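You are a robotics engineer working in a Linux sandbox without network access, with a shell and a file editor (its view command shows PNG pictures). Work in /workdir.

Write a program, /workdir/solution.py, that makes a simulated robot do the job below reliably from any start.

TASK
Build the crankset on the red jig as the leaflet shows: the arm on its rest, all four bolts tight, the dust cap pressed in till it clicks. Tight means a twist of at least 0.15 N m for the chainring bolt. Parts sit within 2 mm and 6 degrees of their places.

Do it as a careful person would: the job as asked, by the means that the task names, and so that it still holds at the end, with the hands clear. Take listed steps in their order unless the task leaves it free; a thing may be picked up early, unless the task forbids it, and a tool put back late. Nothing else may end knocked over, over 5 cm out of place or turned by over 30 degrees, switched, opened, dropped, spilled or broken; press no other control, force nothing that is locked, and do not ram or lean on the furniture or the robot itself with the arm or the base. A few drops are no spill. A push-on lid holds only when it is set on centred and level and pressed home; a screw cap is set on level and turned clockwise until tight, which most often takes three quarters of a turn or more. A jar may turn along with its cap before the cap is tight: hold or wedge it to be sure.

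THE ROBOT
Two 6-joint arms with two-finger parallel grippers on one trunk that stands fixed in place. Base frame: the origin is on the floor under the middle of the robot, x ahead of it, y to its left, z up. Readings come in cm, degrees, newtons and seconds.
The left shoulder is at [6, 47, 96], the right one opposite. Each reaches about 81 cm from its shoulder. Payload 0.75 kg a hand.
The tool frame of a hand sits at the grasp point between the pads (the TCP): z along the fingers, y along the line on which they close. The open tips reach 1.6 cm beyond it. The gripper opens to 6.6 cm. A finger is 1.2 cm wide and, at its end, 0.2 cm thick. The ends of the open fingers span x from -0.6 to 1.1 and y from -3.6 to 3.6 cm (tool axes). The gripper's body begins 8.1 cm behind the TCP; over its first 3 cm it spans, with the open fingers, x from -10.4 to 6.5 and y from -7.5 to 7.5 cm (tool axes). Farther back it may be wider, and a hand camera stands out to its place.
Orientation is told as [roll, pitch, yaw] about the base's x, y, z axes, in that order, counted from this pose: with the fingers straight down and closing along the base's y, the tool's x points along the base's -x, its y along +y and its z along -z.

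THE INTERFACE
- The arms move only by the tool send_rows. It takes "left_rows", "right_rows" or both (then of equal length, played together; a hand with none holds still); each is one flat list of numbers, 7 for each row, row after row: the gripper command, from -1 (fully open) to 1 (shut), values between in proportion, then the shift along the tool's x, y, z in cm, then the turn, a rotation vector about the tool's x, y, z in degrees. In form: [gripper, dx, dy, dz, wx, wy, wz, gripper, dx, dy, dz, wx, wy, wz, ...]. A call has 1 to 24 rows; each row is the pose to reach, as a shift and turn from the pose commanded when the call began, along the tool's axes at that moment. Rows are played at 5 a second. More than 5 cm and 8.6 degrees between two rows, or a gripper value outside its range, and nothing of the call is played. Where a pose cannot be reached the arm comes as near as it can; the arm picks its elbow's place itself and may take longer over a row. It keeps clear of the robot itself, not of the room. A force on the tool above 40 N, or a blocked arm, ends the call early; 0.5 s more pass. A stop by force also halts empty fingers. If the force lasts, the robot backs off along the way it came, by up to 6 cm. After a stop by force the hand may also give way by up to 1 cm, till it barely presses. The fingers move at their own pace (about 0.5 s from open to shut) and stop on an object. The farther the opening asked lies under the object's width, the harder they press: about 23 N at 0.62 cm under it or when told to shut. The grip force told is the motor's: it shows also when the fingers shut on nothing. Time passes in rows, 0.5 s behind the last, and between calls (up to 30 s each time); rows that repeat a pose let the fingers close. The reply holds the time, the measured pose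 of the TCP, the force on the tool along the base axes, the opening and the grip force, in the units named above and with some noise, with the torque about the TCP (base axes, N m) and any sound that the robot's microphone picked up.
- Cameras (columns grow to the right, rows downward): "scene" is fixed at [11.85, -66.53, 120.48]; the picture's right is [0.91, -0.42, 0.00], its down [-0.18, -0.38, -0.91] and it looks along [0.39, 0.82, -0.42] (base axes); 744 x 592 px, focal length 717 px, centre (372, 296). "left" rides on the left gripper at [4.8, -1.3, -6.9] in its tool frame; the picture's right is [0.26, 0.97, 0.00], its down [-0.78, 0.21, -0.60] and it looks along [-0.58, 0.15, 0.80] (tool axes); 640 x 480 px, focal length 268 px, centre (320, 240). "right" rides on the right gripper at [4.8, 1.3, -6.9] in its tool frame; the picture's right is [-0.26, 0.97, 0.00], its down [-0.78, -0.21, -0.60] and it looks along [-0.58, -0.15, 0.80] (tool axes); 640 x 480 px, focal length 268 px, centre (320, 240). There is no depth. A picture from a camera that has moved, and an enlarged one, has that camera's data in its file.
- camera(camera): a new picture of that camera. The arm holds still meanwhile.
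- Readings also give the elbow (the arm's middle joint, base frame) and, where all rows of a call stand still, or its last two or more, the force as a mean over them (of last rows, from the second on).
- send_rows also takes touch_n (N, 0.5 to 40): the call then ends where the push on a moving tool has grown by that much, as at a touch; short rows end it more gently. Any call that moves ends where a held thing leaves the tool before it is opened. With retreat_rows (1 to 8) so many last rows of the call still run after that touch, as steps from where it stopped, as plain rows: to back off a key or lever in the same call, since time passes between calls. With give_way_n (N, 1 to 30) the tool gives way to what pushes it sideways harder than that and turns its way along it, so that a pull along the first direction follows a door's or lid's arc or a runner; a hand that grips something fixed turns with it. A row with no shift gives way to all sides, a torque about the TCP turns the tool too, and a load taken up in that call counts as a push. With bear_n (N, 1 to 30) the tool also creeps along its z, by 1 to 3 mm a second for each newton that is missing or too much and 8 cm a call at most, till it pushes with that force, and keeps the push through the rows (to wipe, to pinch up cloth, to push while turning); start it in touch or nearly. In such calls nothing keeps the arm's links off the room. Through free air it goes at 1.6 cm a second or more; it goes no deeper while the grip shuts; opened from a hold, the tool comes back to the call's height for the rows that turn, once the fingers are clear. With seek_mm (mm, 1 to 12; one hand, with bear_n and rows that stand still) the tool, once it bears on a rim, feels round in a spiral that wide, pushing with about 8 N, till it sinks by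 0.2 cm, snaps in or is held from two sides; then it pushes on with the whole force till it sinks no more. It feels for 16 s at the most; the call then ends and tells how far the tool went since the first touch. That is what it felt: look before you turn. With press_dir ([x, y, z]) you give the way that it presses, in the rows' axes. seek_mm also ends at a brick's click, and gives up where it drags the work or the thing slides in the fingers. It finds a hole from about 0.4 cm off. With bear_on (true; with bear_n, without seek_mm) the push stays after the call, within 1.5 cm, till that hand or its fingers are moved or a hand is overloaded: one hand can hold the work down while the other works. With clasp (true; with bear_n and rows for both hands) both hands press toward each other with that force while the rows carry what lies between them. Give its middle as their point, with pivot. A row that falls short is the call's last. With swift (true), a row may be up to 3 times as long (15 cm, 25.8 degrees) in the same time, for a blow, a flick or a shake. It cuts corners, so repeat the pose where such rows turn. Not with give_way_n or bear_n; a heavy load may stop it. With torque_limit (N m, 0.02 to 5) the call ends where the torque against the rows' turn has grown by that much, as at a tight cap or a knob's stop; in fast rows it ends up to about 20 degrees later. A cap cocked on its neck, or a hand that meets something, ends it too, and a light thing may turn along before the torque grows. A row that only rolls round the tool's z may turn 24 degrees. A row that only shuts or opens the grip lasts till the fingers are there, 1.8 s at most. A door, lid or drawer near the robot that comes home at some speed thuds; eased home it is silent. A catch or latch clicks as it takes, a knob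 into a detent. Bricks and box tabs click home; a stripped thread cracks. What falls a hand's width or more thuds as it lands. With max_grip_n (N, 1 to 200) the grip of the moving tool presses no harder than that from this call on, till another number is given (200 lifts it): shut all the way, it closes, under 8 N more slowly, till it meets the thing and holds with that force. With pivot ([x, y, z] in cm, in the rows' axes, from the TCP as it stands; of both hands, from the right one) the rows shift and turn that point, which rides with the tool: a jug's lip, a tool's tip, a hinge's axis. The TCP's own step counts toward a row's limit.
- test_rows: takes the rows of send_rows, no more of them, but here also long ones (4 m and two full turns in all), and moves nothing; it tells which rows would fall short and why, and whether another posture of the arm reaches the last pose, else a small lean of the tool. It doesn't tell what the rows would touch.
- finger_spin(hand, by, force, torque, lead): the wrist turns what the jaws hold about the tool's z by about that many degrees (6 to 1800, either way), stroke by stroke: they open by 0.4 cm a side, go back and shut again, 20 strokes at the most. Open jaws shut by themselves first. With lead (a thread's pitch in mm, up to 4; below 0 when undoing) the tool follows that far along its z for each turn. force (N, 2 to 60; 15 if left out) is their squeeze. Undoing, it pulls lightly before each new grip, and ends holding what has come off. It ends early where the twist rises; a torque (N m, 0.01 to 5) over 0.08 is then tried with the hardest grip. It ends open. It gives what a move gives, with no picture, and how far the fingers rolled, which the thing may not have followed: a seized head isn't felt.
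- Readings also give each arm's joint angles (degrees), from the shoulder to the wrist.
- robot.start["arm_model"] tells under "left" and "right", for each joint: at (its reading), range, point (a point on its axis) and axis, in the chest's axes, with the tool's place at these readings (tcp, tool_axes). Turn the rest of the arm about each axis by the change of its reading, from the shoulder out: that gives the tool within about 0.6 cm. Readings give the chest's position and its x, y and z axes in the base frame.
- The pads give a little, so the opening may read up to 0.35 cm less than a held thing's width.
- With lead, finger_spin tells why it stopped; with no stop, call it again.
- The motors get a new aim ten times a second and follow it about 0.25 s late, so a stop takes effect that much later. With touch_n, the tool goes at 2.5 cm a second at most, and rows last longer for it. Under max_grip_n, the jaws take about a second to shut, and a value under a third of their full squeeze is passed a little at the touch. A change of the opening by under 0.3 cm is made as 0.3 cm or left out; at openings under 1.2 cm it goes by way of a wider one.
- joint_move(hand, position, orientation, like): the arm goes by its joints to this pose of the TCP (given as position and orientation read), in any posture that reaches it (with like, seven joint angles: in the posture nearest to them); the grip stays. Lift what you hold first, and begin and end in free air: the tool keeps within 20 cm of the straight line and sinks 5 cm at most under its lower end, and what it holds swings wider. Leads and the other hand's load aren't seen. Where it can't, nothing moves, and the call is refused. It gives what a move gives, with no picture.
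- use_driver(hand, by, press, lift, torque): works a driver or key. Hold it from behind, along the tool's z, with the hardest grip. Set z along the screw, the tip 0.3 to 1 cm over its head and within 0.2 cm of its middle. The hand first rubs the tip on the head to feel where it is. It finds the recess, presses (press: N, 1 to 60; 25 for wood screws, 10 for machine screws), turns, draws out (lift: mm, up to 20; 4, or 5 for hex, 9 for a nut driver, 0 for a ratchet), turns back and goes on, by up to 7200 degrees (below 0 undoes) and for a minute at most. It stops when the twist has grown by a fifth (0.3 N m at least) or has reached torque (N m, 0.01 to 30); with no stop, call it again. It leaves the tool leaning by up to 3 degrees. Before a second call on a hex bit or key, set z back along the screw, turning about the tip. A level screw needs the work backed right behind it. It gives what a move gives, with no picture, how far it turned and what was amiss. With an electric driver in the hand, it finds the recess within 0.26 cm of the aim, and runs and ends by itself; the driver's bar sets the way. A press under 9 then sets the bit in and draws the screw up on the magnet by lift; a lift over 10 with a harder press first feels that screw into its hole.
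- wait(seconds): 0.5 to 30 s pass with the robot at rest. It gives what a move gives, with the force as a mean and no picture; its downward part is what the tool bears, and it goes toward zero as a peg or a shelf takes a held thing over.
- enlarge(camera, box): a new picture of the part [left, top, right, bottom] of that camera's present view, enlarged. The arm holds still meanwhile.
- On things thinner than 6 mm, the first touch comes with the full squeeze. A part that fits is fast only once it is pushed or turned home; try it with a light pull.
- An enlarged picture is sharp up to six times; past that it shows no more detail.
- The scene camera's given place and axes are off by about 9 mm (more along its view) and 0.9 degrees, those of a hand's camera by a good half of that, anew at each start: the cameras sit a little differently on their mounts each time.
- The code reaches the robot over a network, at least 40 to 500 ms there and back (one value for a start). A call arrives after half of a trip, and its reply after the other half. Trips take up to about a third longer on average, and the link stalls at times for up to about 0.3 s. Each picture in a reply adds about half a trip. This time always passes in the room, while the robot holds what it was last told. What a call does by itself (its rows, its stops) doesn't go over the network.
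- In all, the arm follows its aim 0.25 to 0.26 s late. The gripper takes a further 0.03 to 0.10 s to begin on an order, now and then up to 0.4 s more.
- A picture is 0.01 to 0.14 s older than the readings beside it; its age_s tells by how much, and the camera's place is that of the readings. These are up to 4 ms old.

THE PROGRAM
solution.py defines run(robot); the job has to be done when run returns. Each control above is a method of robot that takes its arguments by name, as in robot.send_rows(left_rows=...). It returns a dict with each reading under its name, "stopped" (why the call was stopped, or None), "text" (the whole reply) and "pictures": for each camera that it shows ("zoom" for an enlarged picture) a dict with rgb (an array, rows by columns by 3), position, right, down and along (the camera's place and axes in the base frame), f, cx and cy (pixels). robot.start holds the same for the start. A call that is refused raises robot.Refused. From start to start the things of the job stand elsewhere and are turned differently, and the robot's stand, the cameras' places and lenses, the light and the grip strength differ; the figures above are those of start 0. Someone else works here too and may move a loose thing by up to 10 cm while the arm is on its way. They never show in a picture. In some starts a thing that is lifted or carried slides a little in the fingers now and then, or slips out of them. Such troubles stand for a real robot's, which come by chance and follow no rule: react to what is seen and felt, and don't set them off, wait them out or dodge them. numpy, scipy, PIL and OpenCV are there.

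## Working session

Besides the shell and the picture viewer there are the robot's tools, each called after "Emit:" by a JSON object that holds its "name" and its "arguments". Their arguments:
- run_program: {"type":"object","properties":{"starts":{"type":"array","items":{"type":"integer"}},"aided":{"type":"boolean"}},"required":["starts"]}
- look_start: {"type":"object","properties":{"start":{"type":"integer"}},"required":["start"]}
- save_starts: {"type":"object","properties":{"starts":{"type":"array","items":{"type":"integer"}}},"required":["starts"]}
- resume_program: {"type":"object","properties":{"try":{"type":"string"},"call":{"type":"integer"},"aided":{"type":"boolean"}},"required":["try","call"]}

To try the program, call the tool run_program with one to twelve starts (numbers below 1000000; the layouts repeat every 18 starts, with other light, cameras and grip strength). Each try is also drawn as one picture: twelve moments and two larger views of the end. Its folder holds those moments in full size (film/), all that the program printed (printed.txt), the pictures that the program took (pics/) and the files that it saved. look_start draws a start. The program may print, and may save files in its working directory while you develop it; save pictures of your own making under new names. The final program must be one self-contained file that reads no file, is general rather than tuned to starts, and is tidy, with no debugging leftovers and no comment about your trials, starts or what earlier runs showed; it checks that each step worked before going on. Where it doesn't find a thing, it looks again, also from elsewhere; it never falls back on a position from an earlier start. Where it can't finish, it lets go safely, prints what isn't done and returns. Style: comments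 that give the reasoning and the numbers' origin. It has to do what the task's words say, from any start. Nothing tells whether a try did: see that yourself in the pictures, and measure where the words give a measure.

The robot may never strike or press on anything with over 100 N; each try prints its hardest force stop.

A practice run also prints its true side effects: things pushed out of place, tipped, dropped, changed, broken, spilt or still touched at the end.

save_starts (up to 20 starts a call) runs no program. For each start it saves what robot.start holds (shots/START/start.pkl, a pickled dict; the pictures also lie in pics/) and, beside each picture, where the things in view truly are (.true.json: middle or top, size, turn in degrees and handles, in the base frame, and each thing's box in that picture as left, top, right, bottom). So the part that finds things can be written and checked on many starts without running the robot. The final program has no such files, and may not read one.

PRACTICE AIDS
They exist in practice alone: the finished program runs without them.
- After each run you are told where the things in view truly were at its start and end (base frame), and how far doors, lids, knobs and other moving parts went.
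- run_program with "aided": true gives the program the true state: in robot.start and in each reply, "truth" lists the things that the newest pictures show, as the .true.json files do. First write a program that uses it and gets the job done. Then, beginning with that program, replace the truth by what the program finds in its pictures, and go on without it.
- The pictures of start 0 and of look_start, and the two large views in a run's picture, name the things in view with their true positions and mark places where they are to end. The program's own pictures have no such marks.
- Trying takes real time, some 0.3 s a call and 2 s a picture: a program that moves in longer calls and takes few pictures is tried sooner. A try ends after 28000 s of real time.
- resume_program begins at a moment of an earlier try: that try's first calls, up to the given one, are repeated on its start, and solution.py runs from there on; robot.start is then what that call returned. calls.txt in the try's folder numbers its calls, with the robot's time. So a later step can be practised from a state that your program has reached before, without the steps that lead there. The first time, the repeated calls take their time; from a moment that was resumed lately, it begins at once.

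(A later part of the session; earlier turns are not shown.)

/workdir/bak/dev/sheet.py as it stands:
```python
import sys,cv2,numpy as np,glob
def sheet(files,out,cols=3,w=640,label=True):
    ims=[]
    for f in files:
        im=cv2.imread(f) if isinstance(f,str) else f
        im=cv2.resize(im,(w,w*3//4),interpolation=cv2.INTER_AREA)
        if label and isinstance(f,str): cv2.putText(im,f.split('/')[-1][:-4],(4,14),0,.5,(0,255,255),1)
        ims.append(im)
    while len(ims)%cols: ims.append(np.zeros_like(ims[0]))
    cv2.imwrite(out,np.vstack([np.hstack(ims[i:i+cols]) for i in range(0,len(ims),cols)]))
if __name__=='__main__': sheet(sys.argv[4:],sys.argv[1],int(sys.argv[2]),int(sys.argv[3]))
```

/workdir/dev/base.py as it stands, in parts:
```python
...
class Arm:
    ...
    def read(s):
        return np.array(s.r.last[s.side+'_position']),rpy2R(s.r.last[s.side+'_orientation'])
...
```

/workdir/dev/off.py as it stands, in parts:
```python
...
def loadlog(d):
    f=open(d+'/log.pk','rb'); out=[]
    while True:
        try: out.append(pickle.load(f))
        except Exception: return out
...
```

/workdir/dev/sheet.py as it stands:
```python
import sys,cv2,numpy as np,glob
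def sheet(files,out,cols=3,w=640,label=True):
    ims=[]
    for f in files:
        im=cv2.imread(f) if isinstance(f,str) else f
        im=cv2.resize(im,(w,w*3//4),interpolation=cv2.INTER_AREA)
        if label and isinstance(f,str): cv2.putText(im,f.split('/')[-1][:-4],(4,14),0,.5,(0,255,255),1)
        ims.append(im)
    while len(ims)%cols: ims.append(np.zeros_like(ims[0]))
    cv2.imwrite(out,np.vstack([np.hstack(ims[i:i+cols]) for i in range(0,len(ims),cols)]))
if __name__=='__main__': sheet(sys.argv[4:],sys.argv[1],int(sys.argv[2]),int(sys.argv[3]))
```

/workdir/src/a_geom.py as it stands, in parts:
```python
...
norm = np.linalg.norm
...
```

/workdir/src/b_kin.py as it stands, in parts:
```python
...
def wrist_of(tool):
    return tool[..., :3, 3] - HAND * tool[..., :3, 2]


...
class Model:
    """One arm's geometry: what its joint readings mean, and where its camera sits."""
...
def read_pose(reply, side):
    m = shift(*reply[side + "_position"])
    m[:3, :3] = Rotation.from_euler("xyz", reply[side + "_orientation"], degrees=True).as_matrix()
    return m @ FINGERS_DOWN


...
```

```bash
cd /workdir; sed -n '/^\[344 /,/^\[388 /p;/^\[433 /,/^\[479 /p' runs/024_start1/dbg.txt | grep "tap" | awk '{$2="";$3=""; print}' | sed 's/  */ /g; s/ [-0-9.]*$//' | paste - - - - - | cut -c1-170; rm -f /tmp/a.png; python3 dev/sheet.py /tmp/a.png 4 420 runs/024_start1/v0{344,352,359,382,433,449,457,473}_mark.jpg runs/024_start5/v0392_sight.jpg runs/024_start5/v0400_sight.jpg $(ls runs/024_start5/film/* | tail -4 | head -2)
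```

```text
[346 [-0.54 -0.26 0.99]	[347 [-0.09 0.12 1. ]	[348 [-0.18 0.23 0.99]	[349 [0.09 0.45 1. ]	[350 [-0.89 0.76 1.1 ]
[353 [ 0.49 -0.26 1.2 ]	[354 [-0.56 0.16 1.49]	[355 [-0.51 0.14 1.48]	[356 [-0.89 0.02 1.49]	[357 [-0.59 0.21 1.43]
[361 [-2.37 -0.35 -2.09]	[362 [-1.7 -0.06 -1.97]	[363 [-1.92 0.03 -1.89]	[364 [-2.25 0.52 -1.67]	[365 [-2.57 0.58 -1.69]
[368 [-0.39 -0.24 1.36]	[369 [-0.38 -0.28 1.21]	[370 [-0.39 -0.26 1.25]	[371 [-0.42 -0.24 1.24]	[372 [-0.48 -0.24 1.25]
[376 [-1.96 0.14 -0.26]	[377 [-0.86 1.12 0.84]	[378 [-0.7 0.93 0.75]	[379 [-0.52 0.9 0.79]	[380 [-0.98 0.6 0.7 ]
[384 [-2.27 -0.29 -2.62]	[385 [-1.8 0.46 -2.22]	[386 [-2.1 0.35 -2.04]	[387 [-2.5 0.3 -2.03]	[388 [-0.51 0.38 0.42]
[435 [-0.9 0.22 0.62]	[436 [-0. 0.19 0.53]	[437 [-0.36 -0.45 0.52]	[438 [-0.18 -0.69 0.52]	[439 [ 0.12 -0.5 0.52]
[443 [-1.14 -0.15 0.48]	[444 [-0.64 -0.14 0.38]	[445 [-0.96 0.03 0.48]	[446 [-0.55 -0.01 0.49]	[447 [-0.46 0.02 0.5 ]
[451 [ 0.2 1.05 -1.09]	[452 [0.16 1.67 1.31]	[453 [0.34 1.76 1.11]	[454 [0.75 1.42 1.23]	[455 [0.23 1.52 0.74]
[459 [-0.9 0.45 -0.26]	[460 [-0.89 0.37 -0.14]	[461 [-0.83 0.21 -0.23]	[462 [-1.2 0.18 -0.04]	[463 [-1.06 0.08 -0.22]
[467 [-0.89 1.35 -0.83]	[468 [-0.83 1.2 0.69]	[469 [-0.96 1.2 1.09]	[470 [-0.23 1.38 1.01]	[471 [-0.46 1.25 1. ]
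[475 [ 1.06 1.3 -0.8 ]	[476 [0.62 1.72 1.11]	[477 [0. 1.73 1.11]	[478 [0.05 1.72 1.01]	[479 [-0.03 1.93 1.13]
```

View /tmp/a.png

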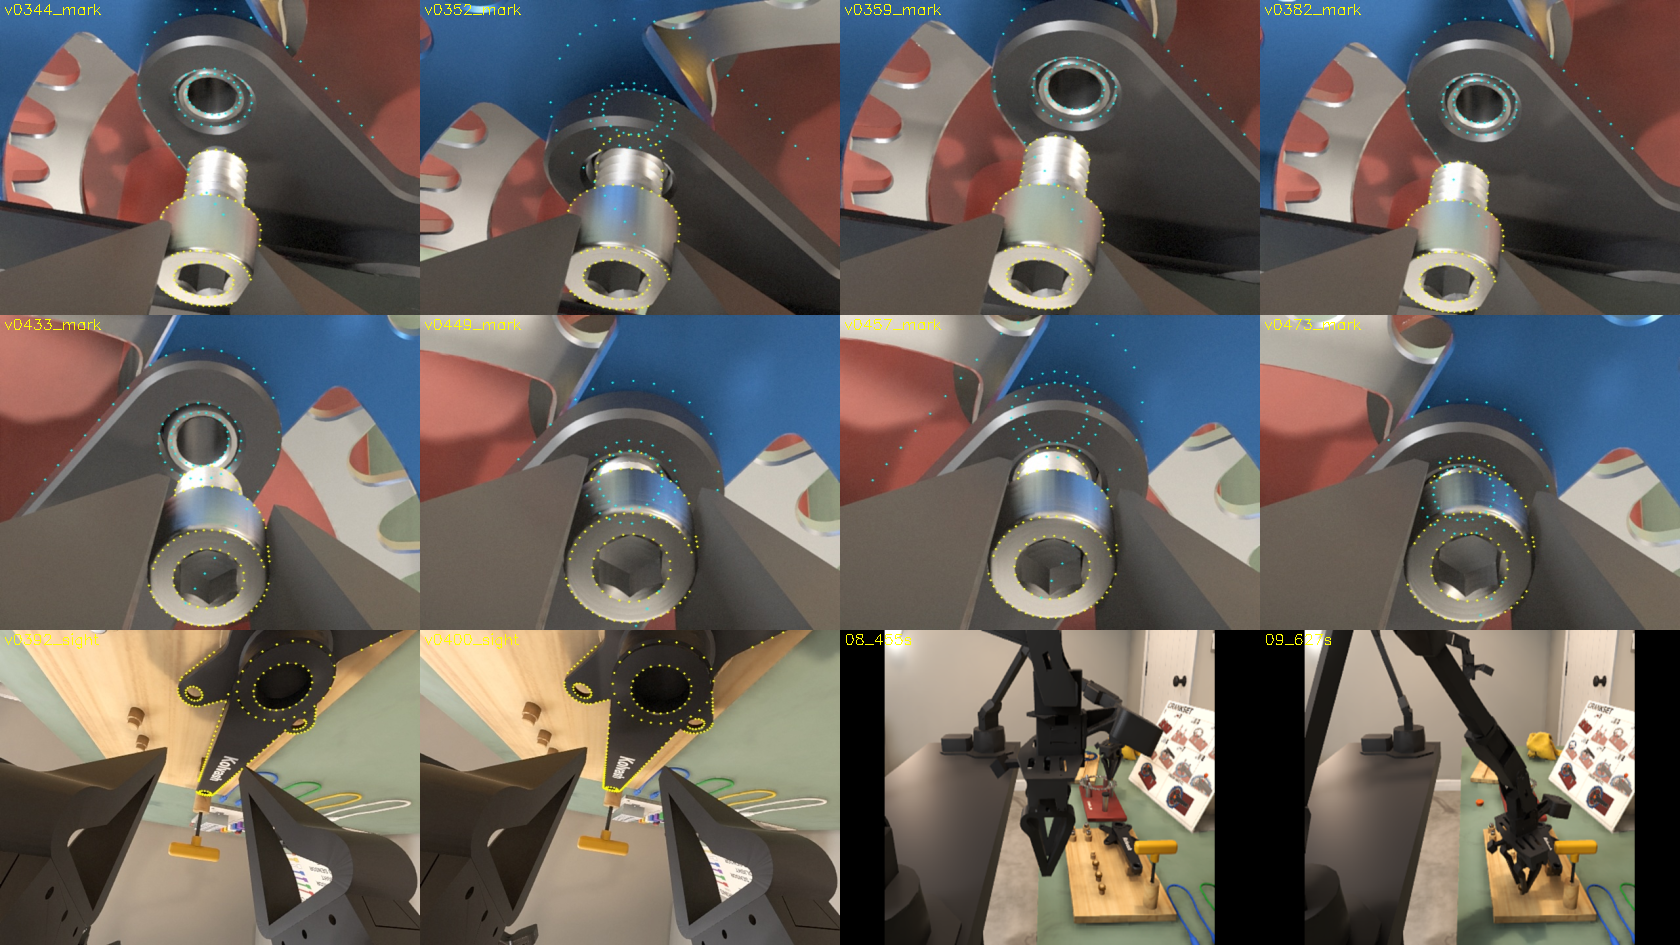

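```bash
cd /workdir; cat > /tmp/m.py <<'E'
exec(open('/workdir/dev/off.py').read())
D=[]
for d in sorted(glob.glob('runs/0[12][0-9]_start*')):
    if not os.path.exists(d+'/log.pk'): continue
    for n,k,r in loadlog(d):
        if n!='send_rows': continue
        s='left' if 'left_rows' in k else 'right'; m=Model(s); T=read_pose(r,s); st=norm(wrist_of(T)-m.shoulder)
        D.append((st,norm(r[s+'_contact_force']),'force on the tool' in str(r['stopped'])))
        if D[-1][2]: print(d[5:],round(st,1),round(D[-1][1]),end='; ')
D=np.array(D); print()
for a,b in zip((30,45,50,53,55,56,57,58,58.5,59,59.5),(45,50,53,55,56,57,58,58.5,59,59.5,61)):
    x=D[(D[:,0]>a)&(D[:,0]<=b)]
    if len(x): print(a,b,len(x),np.percentile(x[:,1],(50,90,100)),x[:,2].sum())
E
python3 /tmp/m.py; grep -hE "^\[[0-9 ]+\] (left|right) \[" runs/020_start*/dbg.txt | sed 's/.*\] \(left\|right\) \[[^]]*\]/\1/' | cut -c1-36 | paste - -
```

```text
011_start12 51.9 7; 011_start6 44.9 13; 011_start6 45.2 11; 013_start13 39.8 3; 021_start1 59.5 17; 021_start1 45.9 5; 021_start1 51.9 4; 021_start1 52.6 4; 021_start1 53.6 5; 021_start1 53.8 6; 021_start1 53.8 4; 021_start1 54.1 5; 024_start1 53.1 3; 024_start5 59.6 12; 024_start5 59.6 11; 024_start5 59.7 1; 024_start5 59.7 18; 024_start5 59.7 3; 024_start5 59.7 12; 024_start5 59.8 15; 
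30 45 1076 [ 6.82 11.54 28.32] 2.0
45 50 984 [ 8.34 15.36 38.4 ] 2.0
50 53 541 [ 8.29 15.54 37.61] 3.0
53 55 1238 [ 7.47 16.6  33.95] 5.0
55 56 275 [ 8.14 17.14 22.59] 0.0
56 57 238 [12.81 20.37 26.16] 0.0
57 58 240 [18.58 20.59 27.74] 0.0
58 58.5 61 [18.77 22.47 25.93] 0.0
58.5 59 14 [16.9  21.94 23.45] 0.0
59 59.5 22 [ 8.84 26.18 30.66] 0.0
59.5 61 43 [12.72 25.58 31.99] 8.0
left [57.98 26.45 74.02] -90.0 [0.23	right [ 52.91 -10.82  73.93] -92.2 [
left [53.25 21.38 73.96] -89.6 [0.19	right [ 47.04 -16.6   74.  ] -89.4 [
left [52.84 11.35 73.89] -90.3 [0.23	right [ 46.31 -26.05  74.07] -88.9 [
left [48.2   6.36 74.  ] -89.5 [0.29	right [ 42.53 -31.44  74.01] -90.2 [
left [63.59 11.46 74.  ] -89.2 [0.36	right [ 57.53 -26.46  73.98] -90.3 [
left [48.36 11.36 73.95] -89.1 [0.23	right [ 42.47 -26.48  74.  ] -90.1 [
left [53.28  6.46 73.95] -89.6 [0.26	right [ 45.1  -34.04  73.92] -88.1 [
left [48.17 16.46 73.98] -89.8 [0.28	right [ 42.79 -21.14  74.11] -90.9 [
left [47.44  6.42 73.91] -90.9 [0.28	right [ 42.5  -31.22  74.05] -90.8 [
left [58.03 21.41 73.91] -89.9 [0.25	right [ 53.09 -16.41  74.07] -91.0 [
left [48.62 11.16 74.12] -89.0 [0.3 	right [ 42.26 -25.99  73.97] -90.9 [
left [57.83 21.42 73.93] -90.4 [0.2 	right [ 54.86 -20.06  73.98] -90.7 [
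```

```bash
cd /workdir; rm -f /tmp/a.png; python3 dev/sheet.py /tmp/a.png 4 420 runs/024_start13/v*_shaft.jpg runs/024_start29/v*_shaft.jpg
```

```text
(no output)
```

View /tmp/a.png

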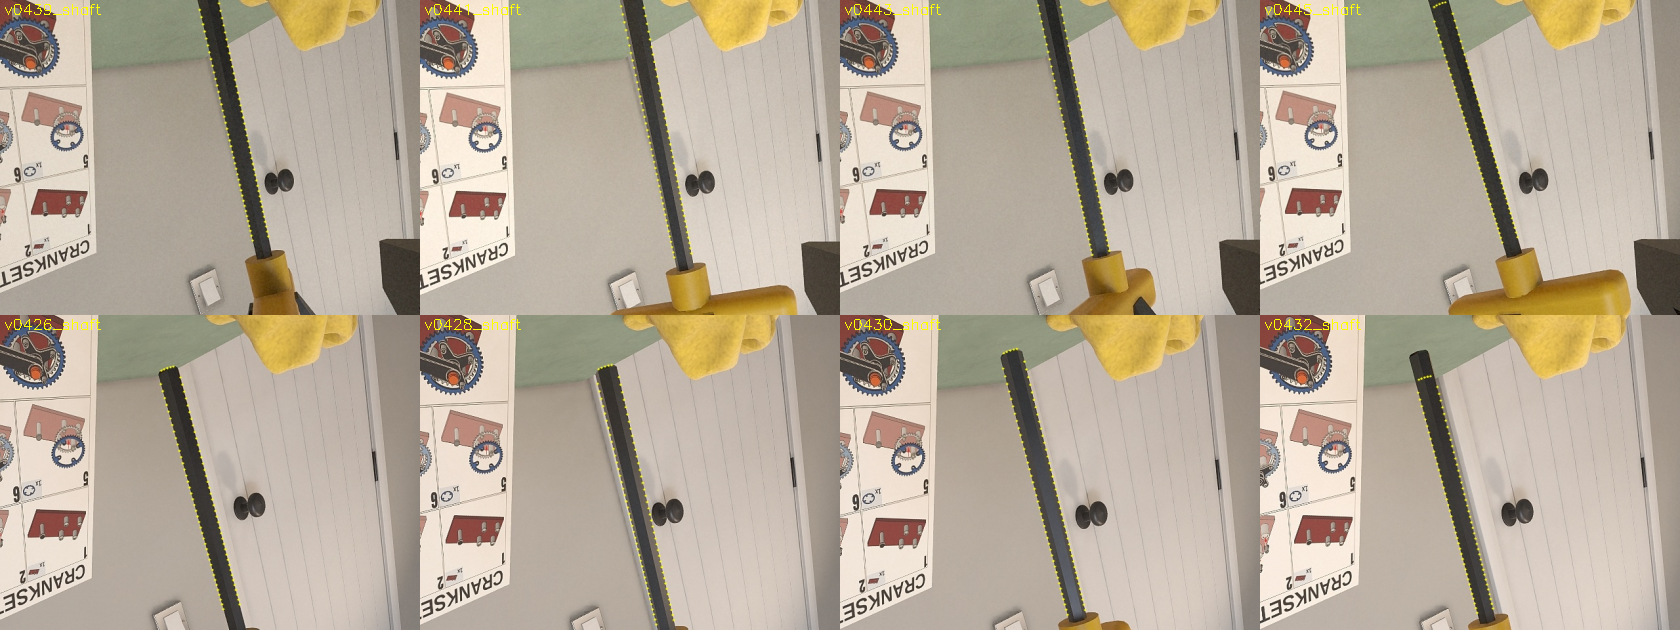

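```bash
cd /workdir; wc -l src/*.py; cat src/a_geom.py src/b_kin.py
```

```text
   92 src/a_geom.py
   87 src/b_kin.py
  289 src/c_vision.py
  267 src/d_shapes.py
  154 src/e_calib.py
   87 src/f_room.py
  311 src/g_arm.py
  198 src/h_survey.py
  225 src/i_handle.py
  107 src/j_key.py
  211 src/k_job.py
   12 src/z_run.py
 2040 total
import cv2
import numpy as np
from scipy.optimize import least_squares
from scipy.spatial.transform import Rotation

cv2.setNumThreads(1)

# ---------------------------------------------------------------------------------------------
# Geometry.  Lengths are in cm, angles in degrees, poses are 4 x 4 matrices.
# ---------------------------------------------------------------------------------------------

inv = np.linalg.inv
norm = np.linalg.norm
UP = np.array([0.0, 0.0, 1.0])
FINGERS_DOWN = np.diag([-1.0, 1.0, -1.0, 1.0])  # the tool at roll = pitch = yaw = 0


def shift(x=0.0, y=0.0, z=0.0):
    m = np.eye(4)
    m[:3, 3] = x, y, z
    return m


def turn(axis, angle):
    """Rotation about the x (0), y (1) or z (2) axis."""
    c, s = np.cos(np.radians(angle)), np.sin(np.radians(angle))
    i, j = (axis + 1) % 3, (axis + 2) % 3
    m = np.eye(4)
    m[i, i], m[i, j], m[j, i], m[j, j] = c, -s, s, c
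    return m


def flat(x, y, z, yaw=0.0):
    """Pose of a thing that lies level."""
    return shift(x, y, z) @ turn(2, yaw)


def from_steps(v):
    """Pose(s) from [shift, rotation vector]."""
    v = np.asarray(v, float)
    m = np.tile(np.eye(4), v.shape[:-1] + (1, 1))
    m[..., :3, :3] = Rotation.from_rotvec(v[..., 3:], degrees=True).as_matrix()
    m[..., :3, 3] = v[..., :3]
    return m


def to_steps(m):
    return np.r_[m[:3, 3], Rotation.from_matrix(m[:3, :3]).as_rotvec(degrees=True)]


def apply(m, points):
    return np.asarray(points, float) @ m[:3, :3].T + m[:3, 3]


def place_of(m):
    return m[:3, 3].copy()


def yaw_of(m):
    return np.degrees(np.arctan2(m[1, 0], m[0, 0]))


def tilt_of(m):
    return np.degrees(np.arccos(np.clip(m[2, 2], -1, 1)))


def wrap(angle, period=360.0):
    return (angle + period / 2) % period - period / 2


def polar(radius, angle, z=0.0):
    a = np.radians(angle)
    return np.stack(np.broadcast_arrays(radius * np.cos(a), radius * np.sin(a), z), -1)


def ball(centre, radius):
    return np.asarray(centre) + radius * np.vstack([np.eye(3), -np.eye(3)])


def frame(x_axis, y_axis, z_axis, origin):
    """The nearest proper pose to three rounded axes."""
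    u, _, v = np.linalg.svd(np.array([x_axis, y_axis, z_axis], float).T)
    m = shift(*origin)
    m[:3, :3] = u @ v
    return m


def tool_axes(heading, lean):
    """Fingers down, but leaning about their closing line so that they point toward `heading`."""
    return turn(2, heading) @ turn(1, -lean) @ FINGERS_DOWN


# ---------------------------------------------------------------------------------------------
# Kinematics.  Link lengths are those of robot.start["arm_model"].
# ---------------------------------------------------------------------------------------------

LINKS = ((2, (0, 0, 0)), (1, (6, 0, 30)), (1, (20, 0, 0)),
         (0, (10, 0, 0)), (1, (10.5, 0, 0)), (0, (9.47, 0, 0)))
UPPER_ARM, FOREARM, HAND = np.hypot(6, 30), 30.0, 19.97
KINK = np.arctan2(6, 30)
FLANGE_TO_TOOL = turn(1, 90)


def forward(shoulder, q):
    """Tool pose for waist, shoulder, elbow, forearm roll, wrist pitch and wrist roll."""
    m = shift(*shoulder)
    for (axis, link), angle in zip(LINKS, q - np.array([0, 0, 90, 0, 0, 0])):
        m = m @ turn(axis, angle) @ shift(*link)
    return m @ FLANGE_TO_TOOL


def wrist_of(tool):
    return tool[..., :3, 3] - HAND * tool[..., :3, 2]


def backward(shoulder, tool):
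    """The joint angles for a tool pose (or for each of many), elbow up."""
    x, y, z = np.moveaxis(wrist_of(tool) - shoulder, -1, 0)
    waist = np.arctan2(y, x)
    bend = np.arccos(np.clip((x * x + y * y + z * z - UPPER_ARM ** 2 - FOREARM ** 2)
                             / (2 * UPPER_ARM * FOREARM), -1, 1))
    lift = (np.arctan2(np.hypot(x, y), z)
            - np.arctan2(FOREARM * np.sin(bend), UPPER_ARM + FOREARM * np.cos(bend)))
    forearm = Rotation.from_euler("ZY", np.c_[waist.ravel(), np.ravel(lift + bend) - np.pi / 2])
    r = (forearm.inv().as_matrix().reshape(tool.shape[:-2] + (3, 3))
         @ (tool @ FLANGE_TO_TOOL.T)[..., :3, :3])
    s = np.where(r[..., 2, 0] > 0, -1, 1)  # the wrist bends down or up, as rolls the forearm less
    return np.degrees(np.stack([waist, lift - KINK, bend + KINK,
                                np.arctan2(s * r[..., 1, 0], -s * r[..., 2, 0]),
                                s * np.arccos(np.clip(r[..., 0, 0], -1, 1)),
                                np.arctan2(s * r[..., 0, 1], s * r[..., 0, 2])], -1))


class Model:
    """One arm's geometry: what its joint readings mean, and where its camera sits."""

    def __init__(self, side):
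        self.side = side
        self.shoulder = np.array([6.0, 47.0 if side == "left" else -47.0, 96.0])
        self.mount = nominal_mount(side)
        self.gains = np.ones(3, np.float32)
        self.width = 6.6
        self.set_offsets(np.zeros(6))

    def set_offsets(self, offsets):
        """The joints' zeros turn the hand by degrees, yet its tips are read right within mm."""
        q = np.array([0, 10, 80, 0, 90, 0.0])
        self.offsets = offsets
        self.base = self.shoulder + (forward(self.shoulder, q)
                                     - forward(self.shoulder, q + offsets))[:3, 3]

    def set_level(self, rise):
        """Make both arms agree on the table's height."""
        self.base = self.base + rise * UP

    def true_pose(self, q):
        return forward(self.base, q + self.offsets)

    def joints_for(self, tool):
        return backward(self.base, tool) - self.offsets


def nominal_mount(side):
    """Hand camera in the tool frame, as the pictures' data give it."""
    s = 1 if side == "right" else -1
    return frame((-0.256 * s, 0.967, 0), (-0.776, -0.205 * s, -0.597),
                 (-0.577, -0.153 * s, 0.802), (4.785, 1.265 * s, -6.93))


def read_pose(reply, side):
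    m = shift(*reply[side + "_position"])
    m[:3, :3] = Rotation.from_euler("xyz", reply[side + "_orientation"], degrees=True).as_matrix()
    return m @ FINGERS_DOWN


def camera_pose(picture):
    return frame(picture["right"], picture["down"], picture["along"], picture["position"])
```

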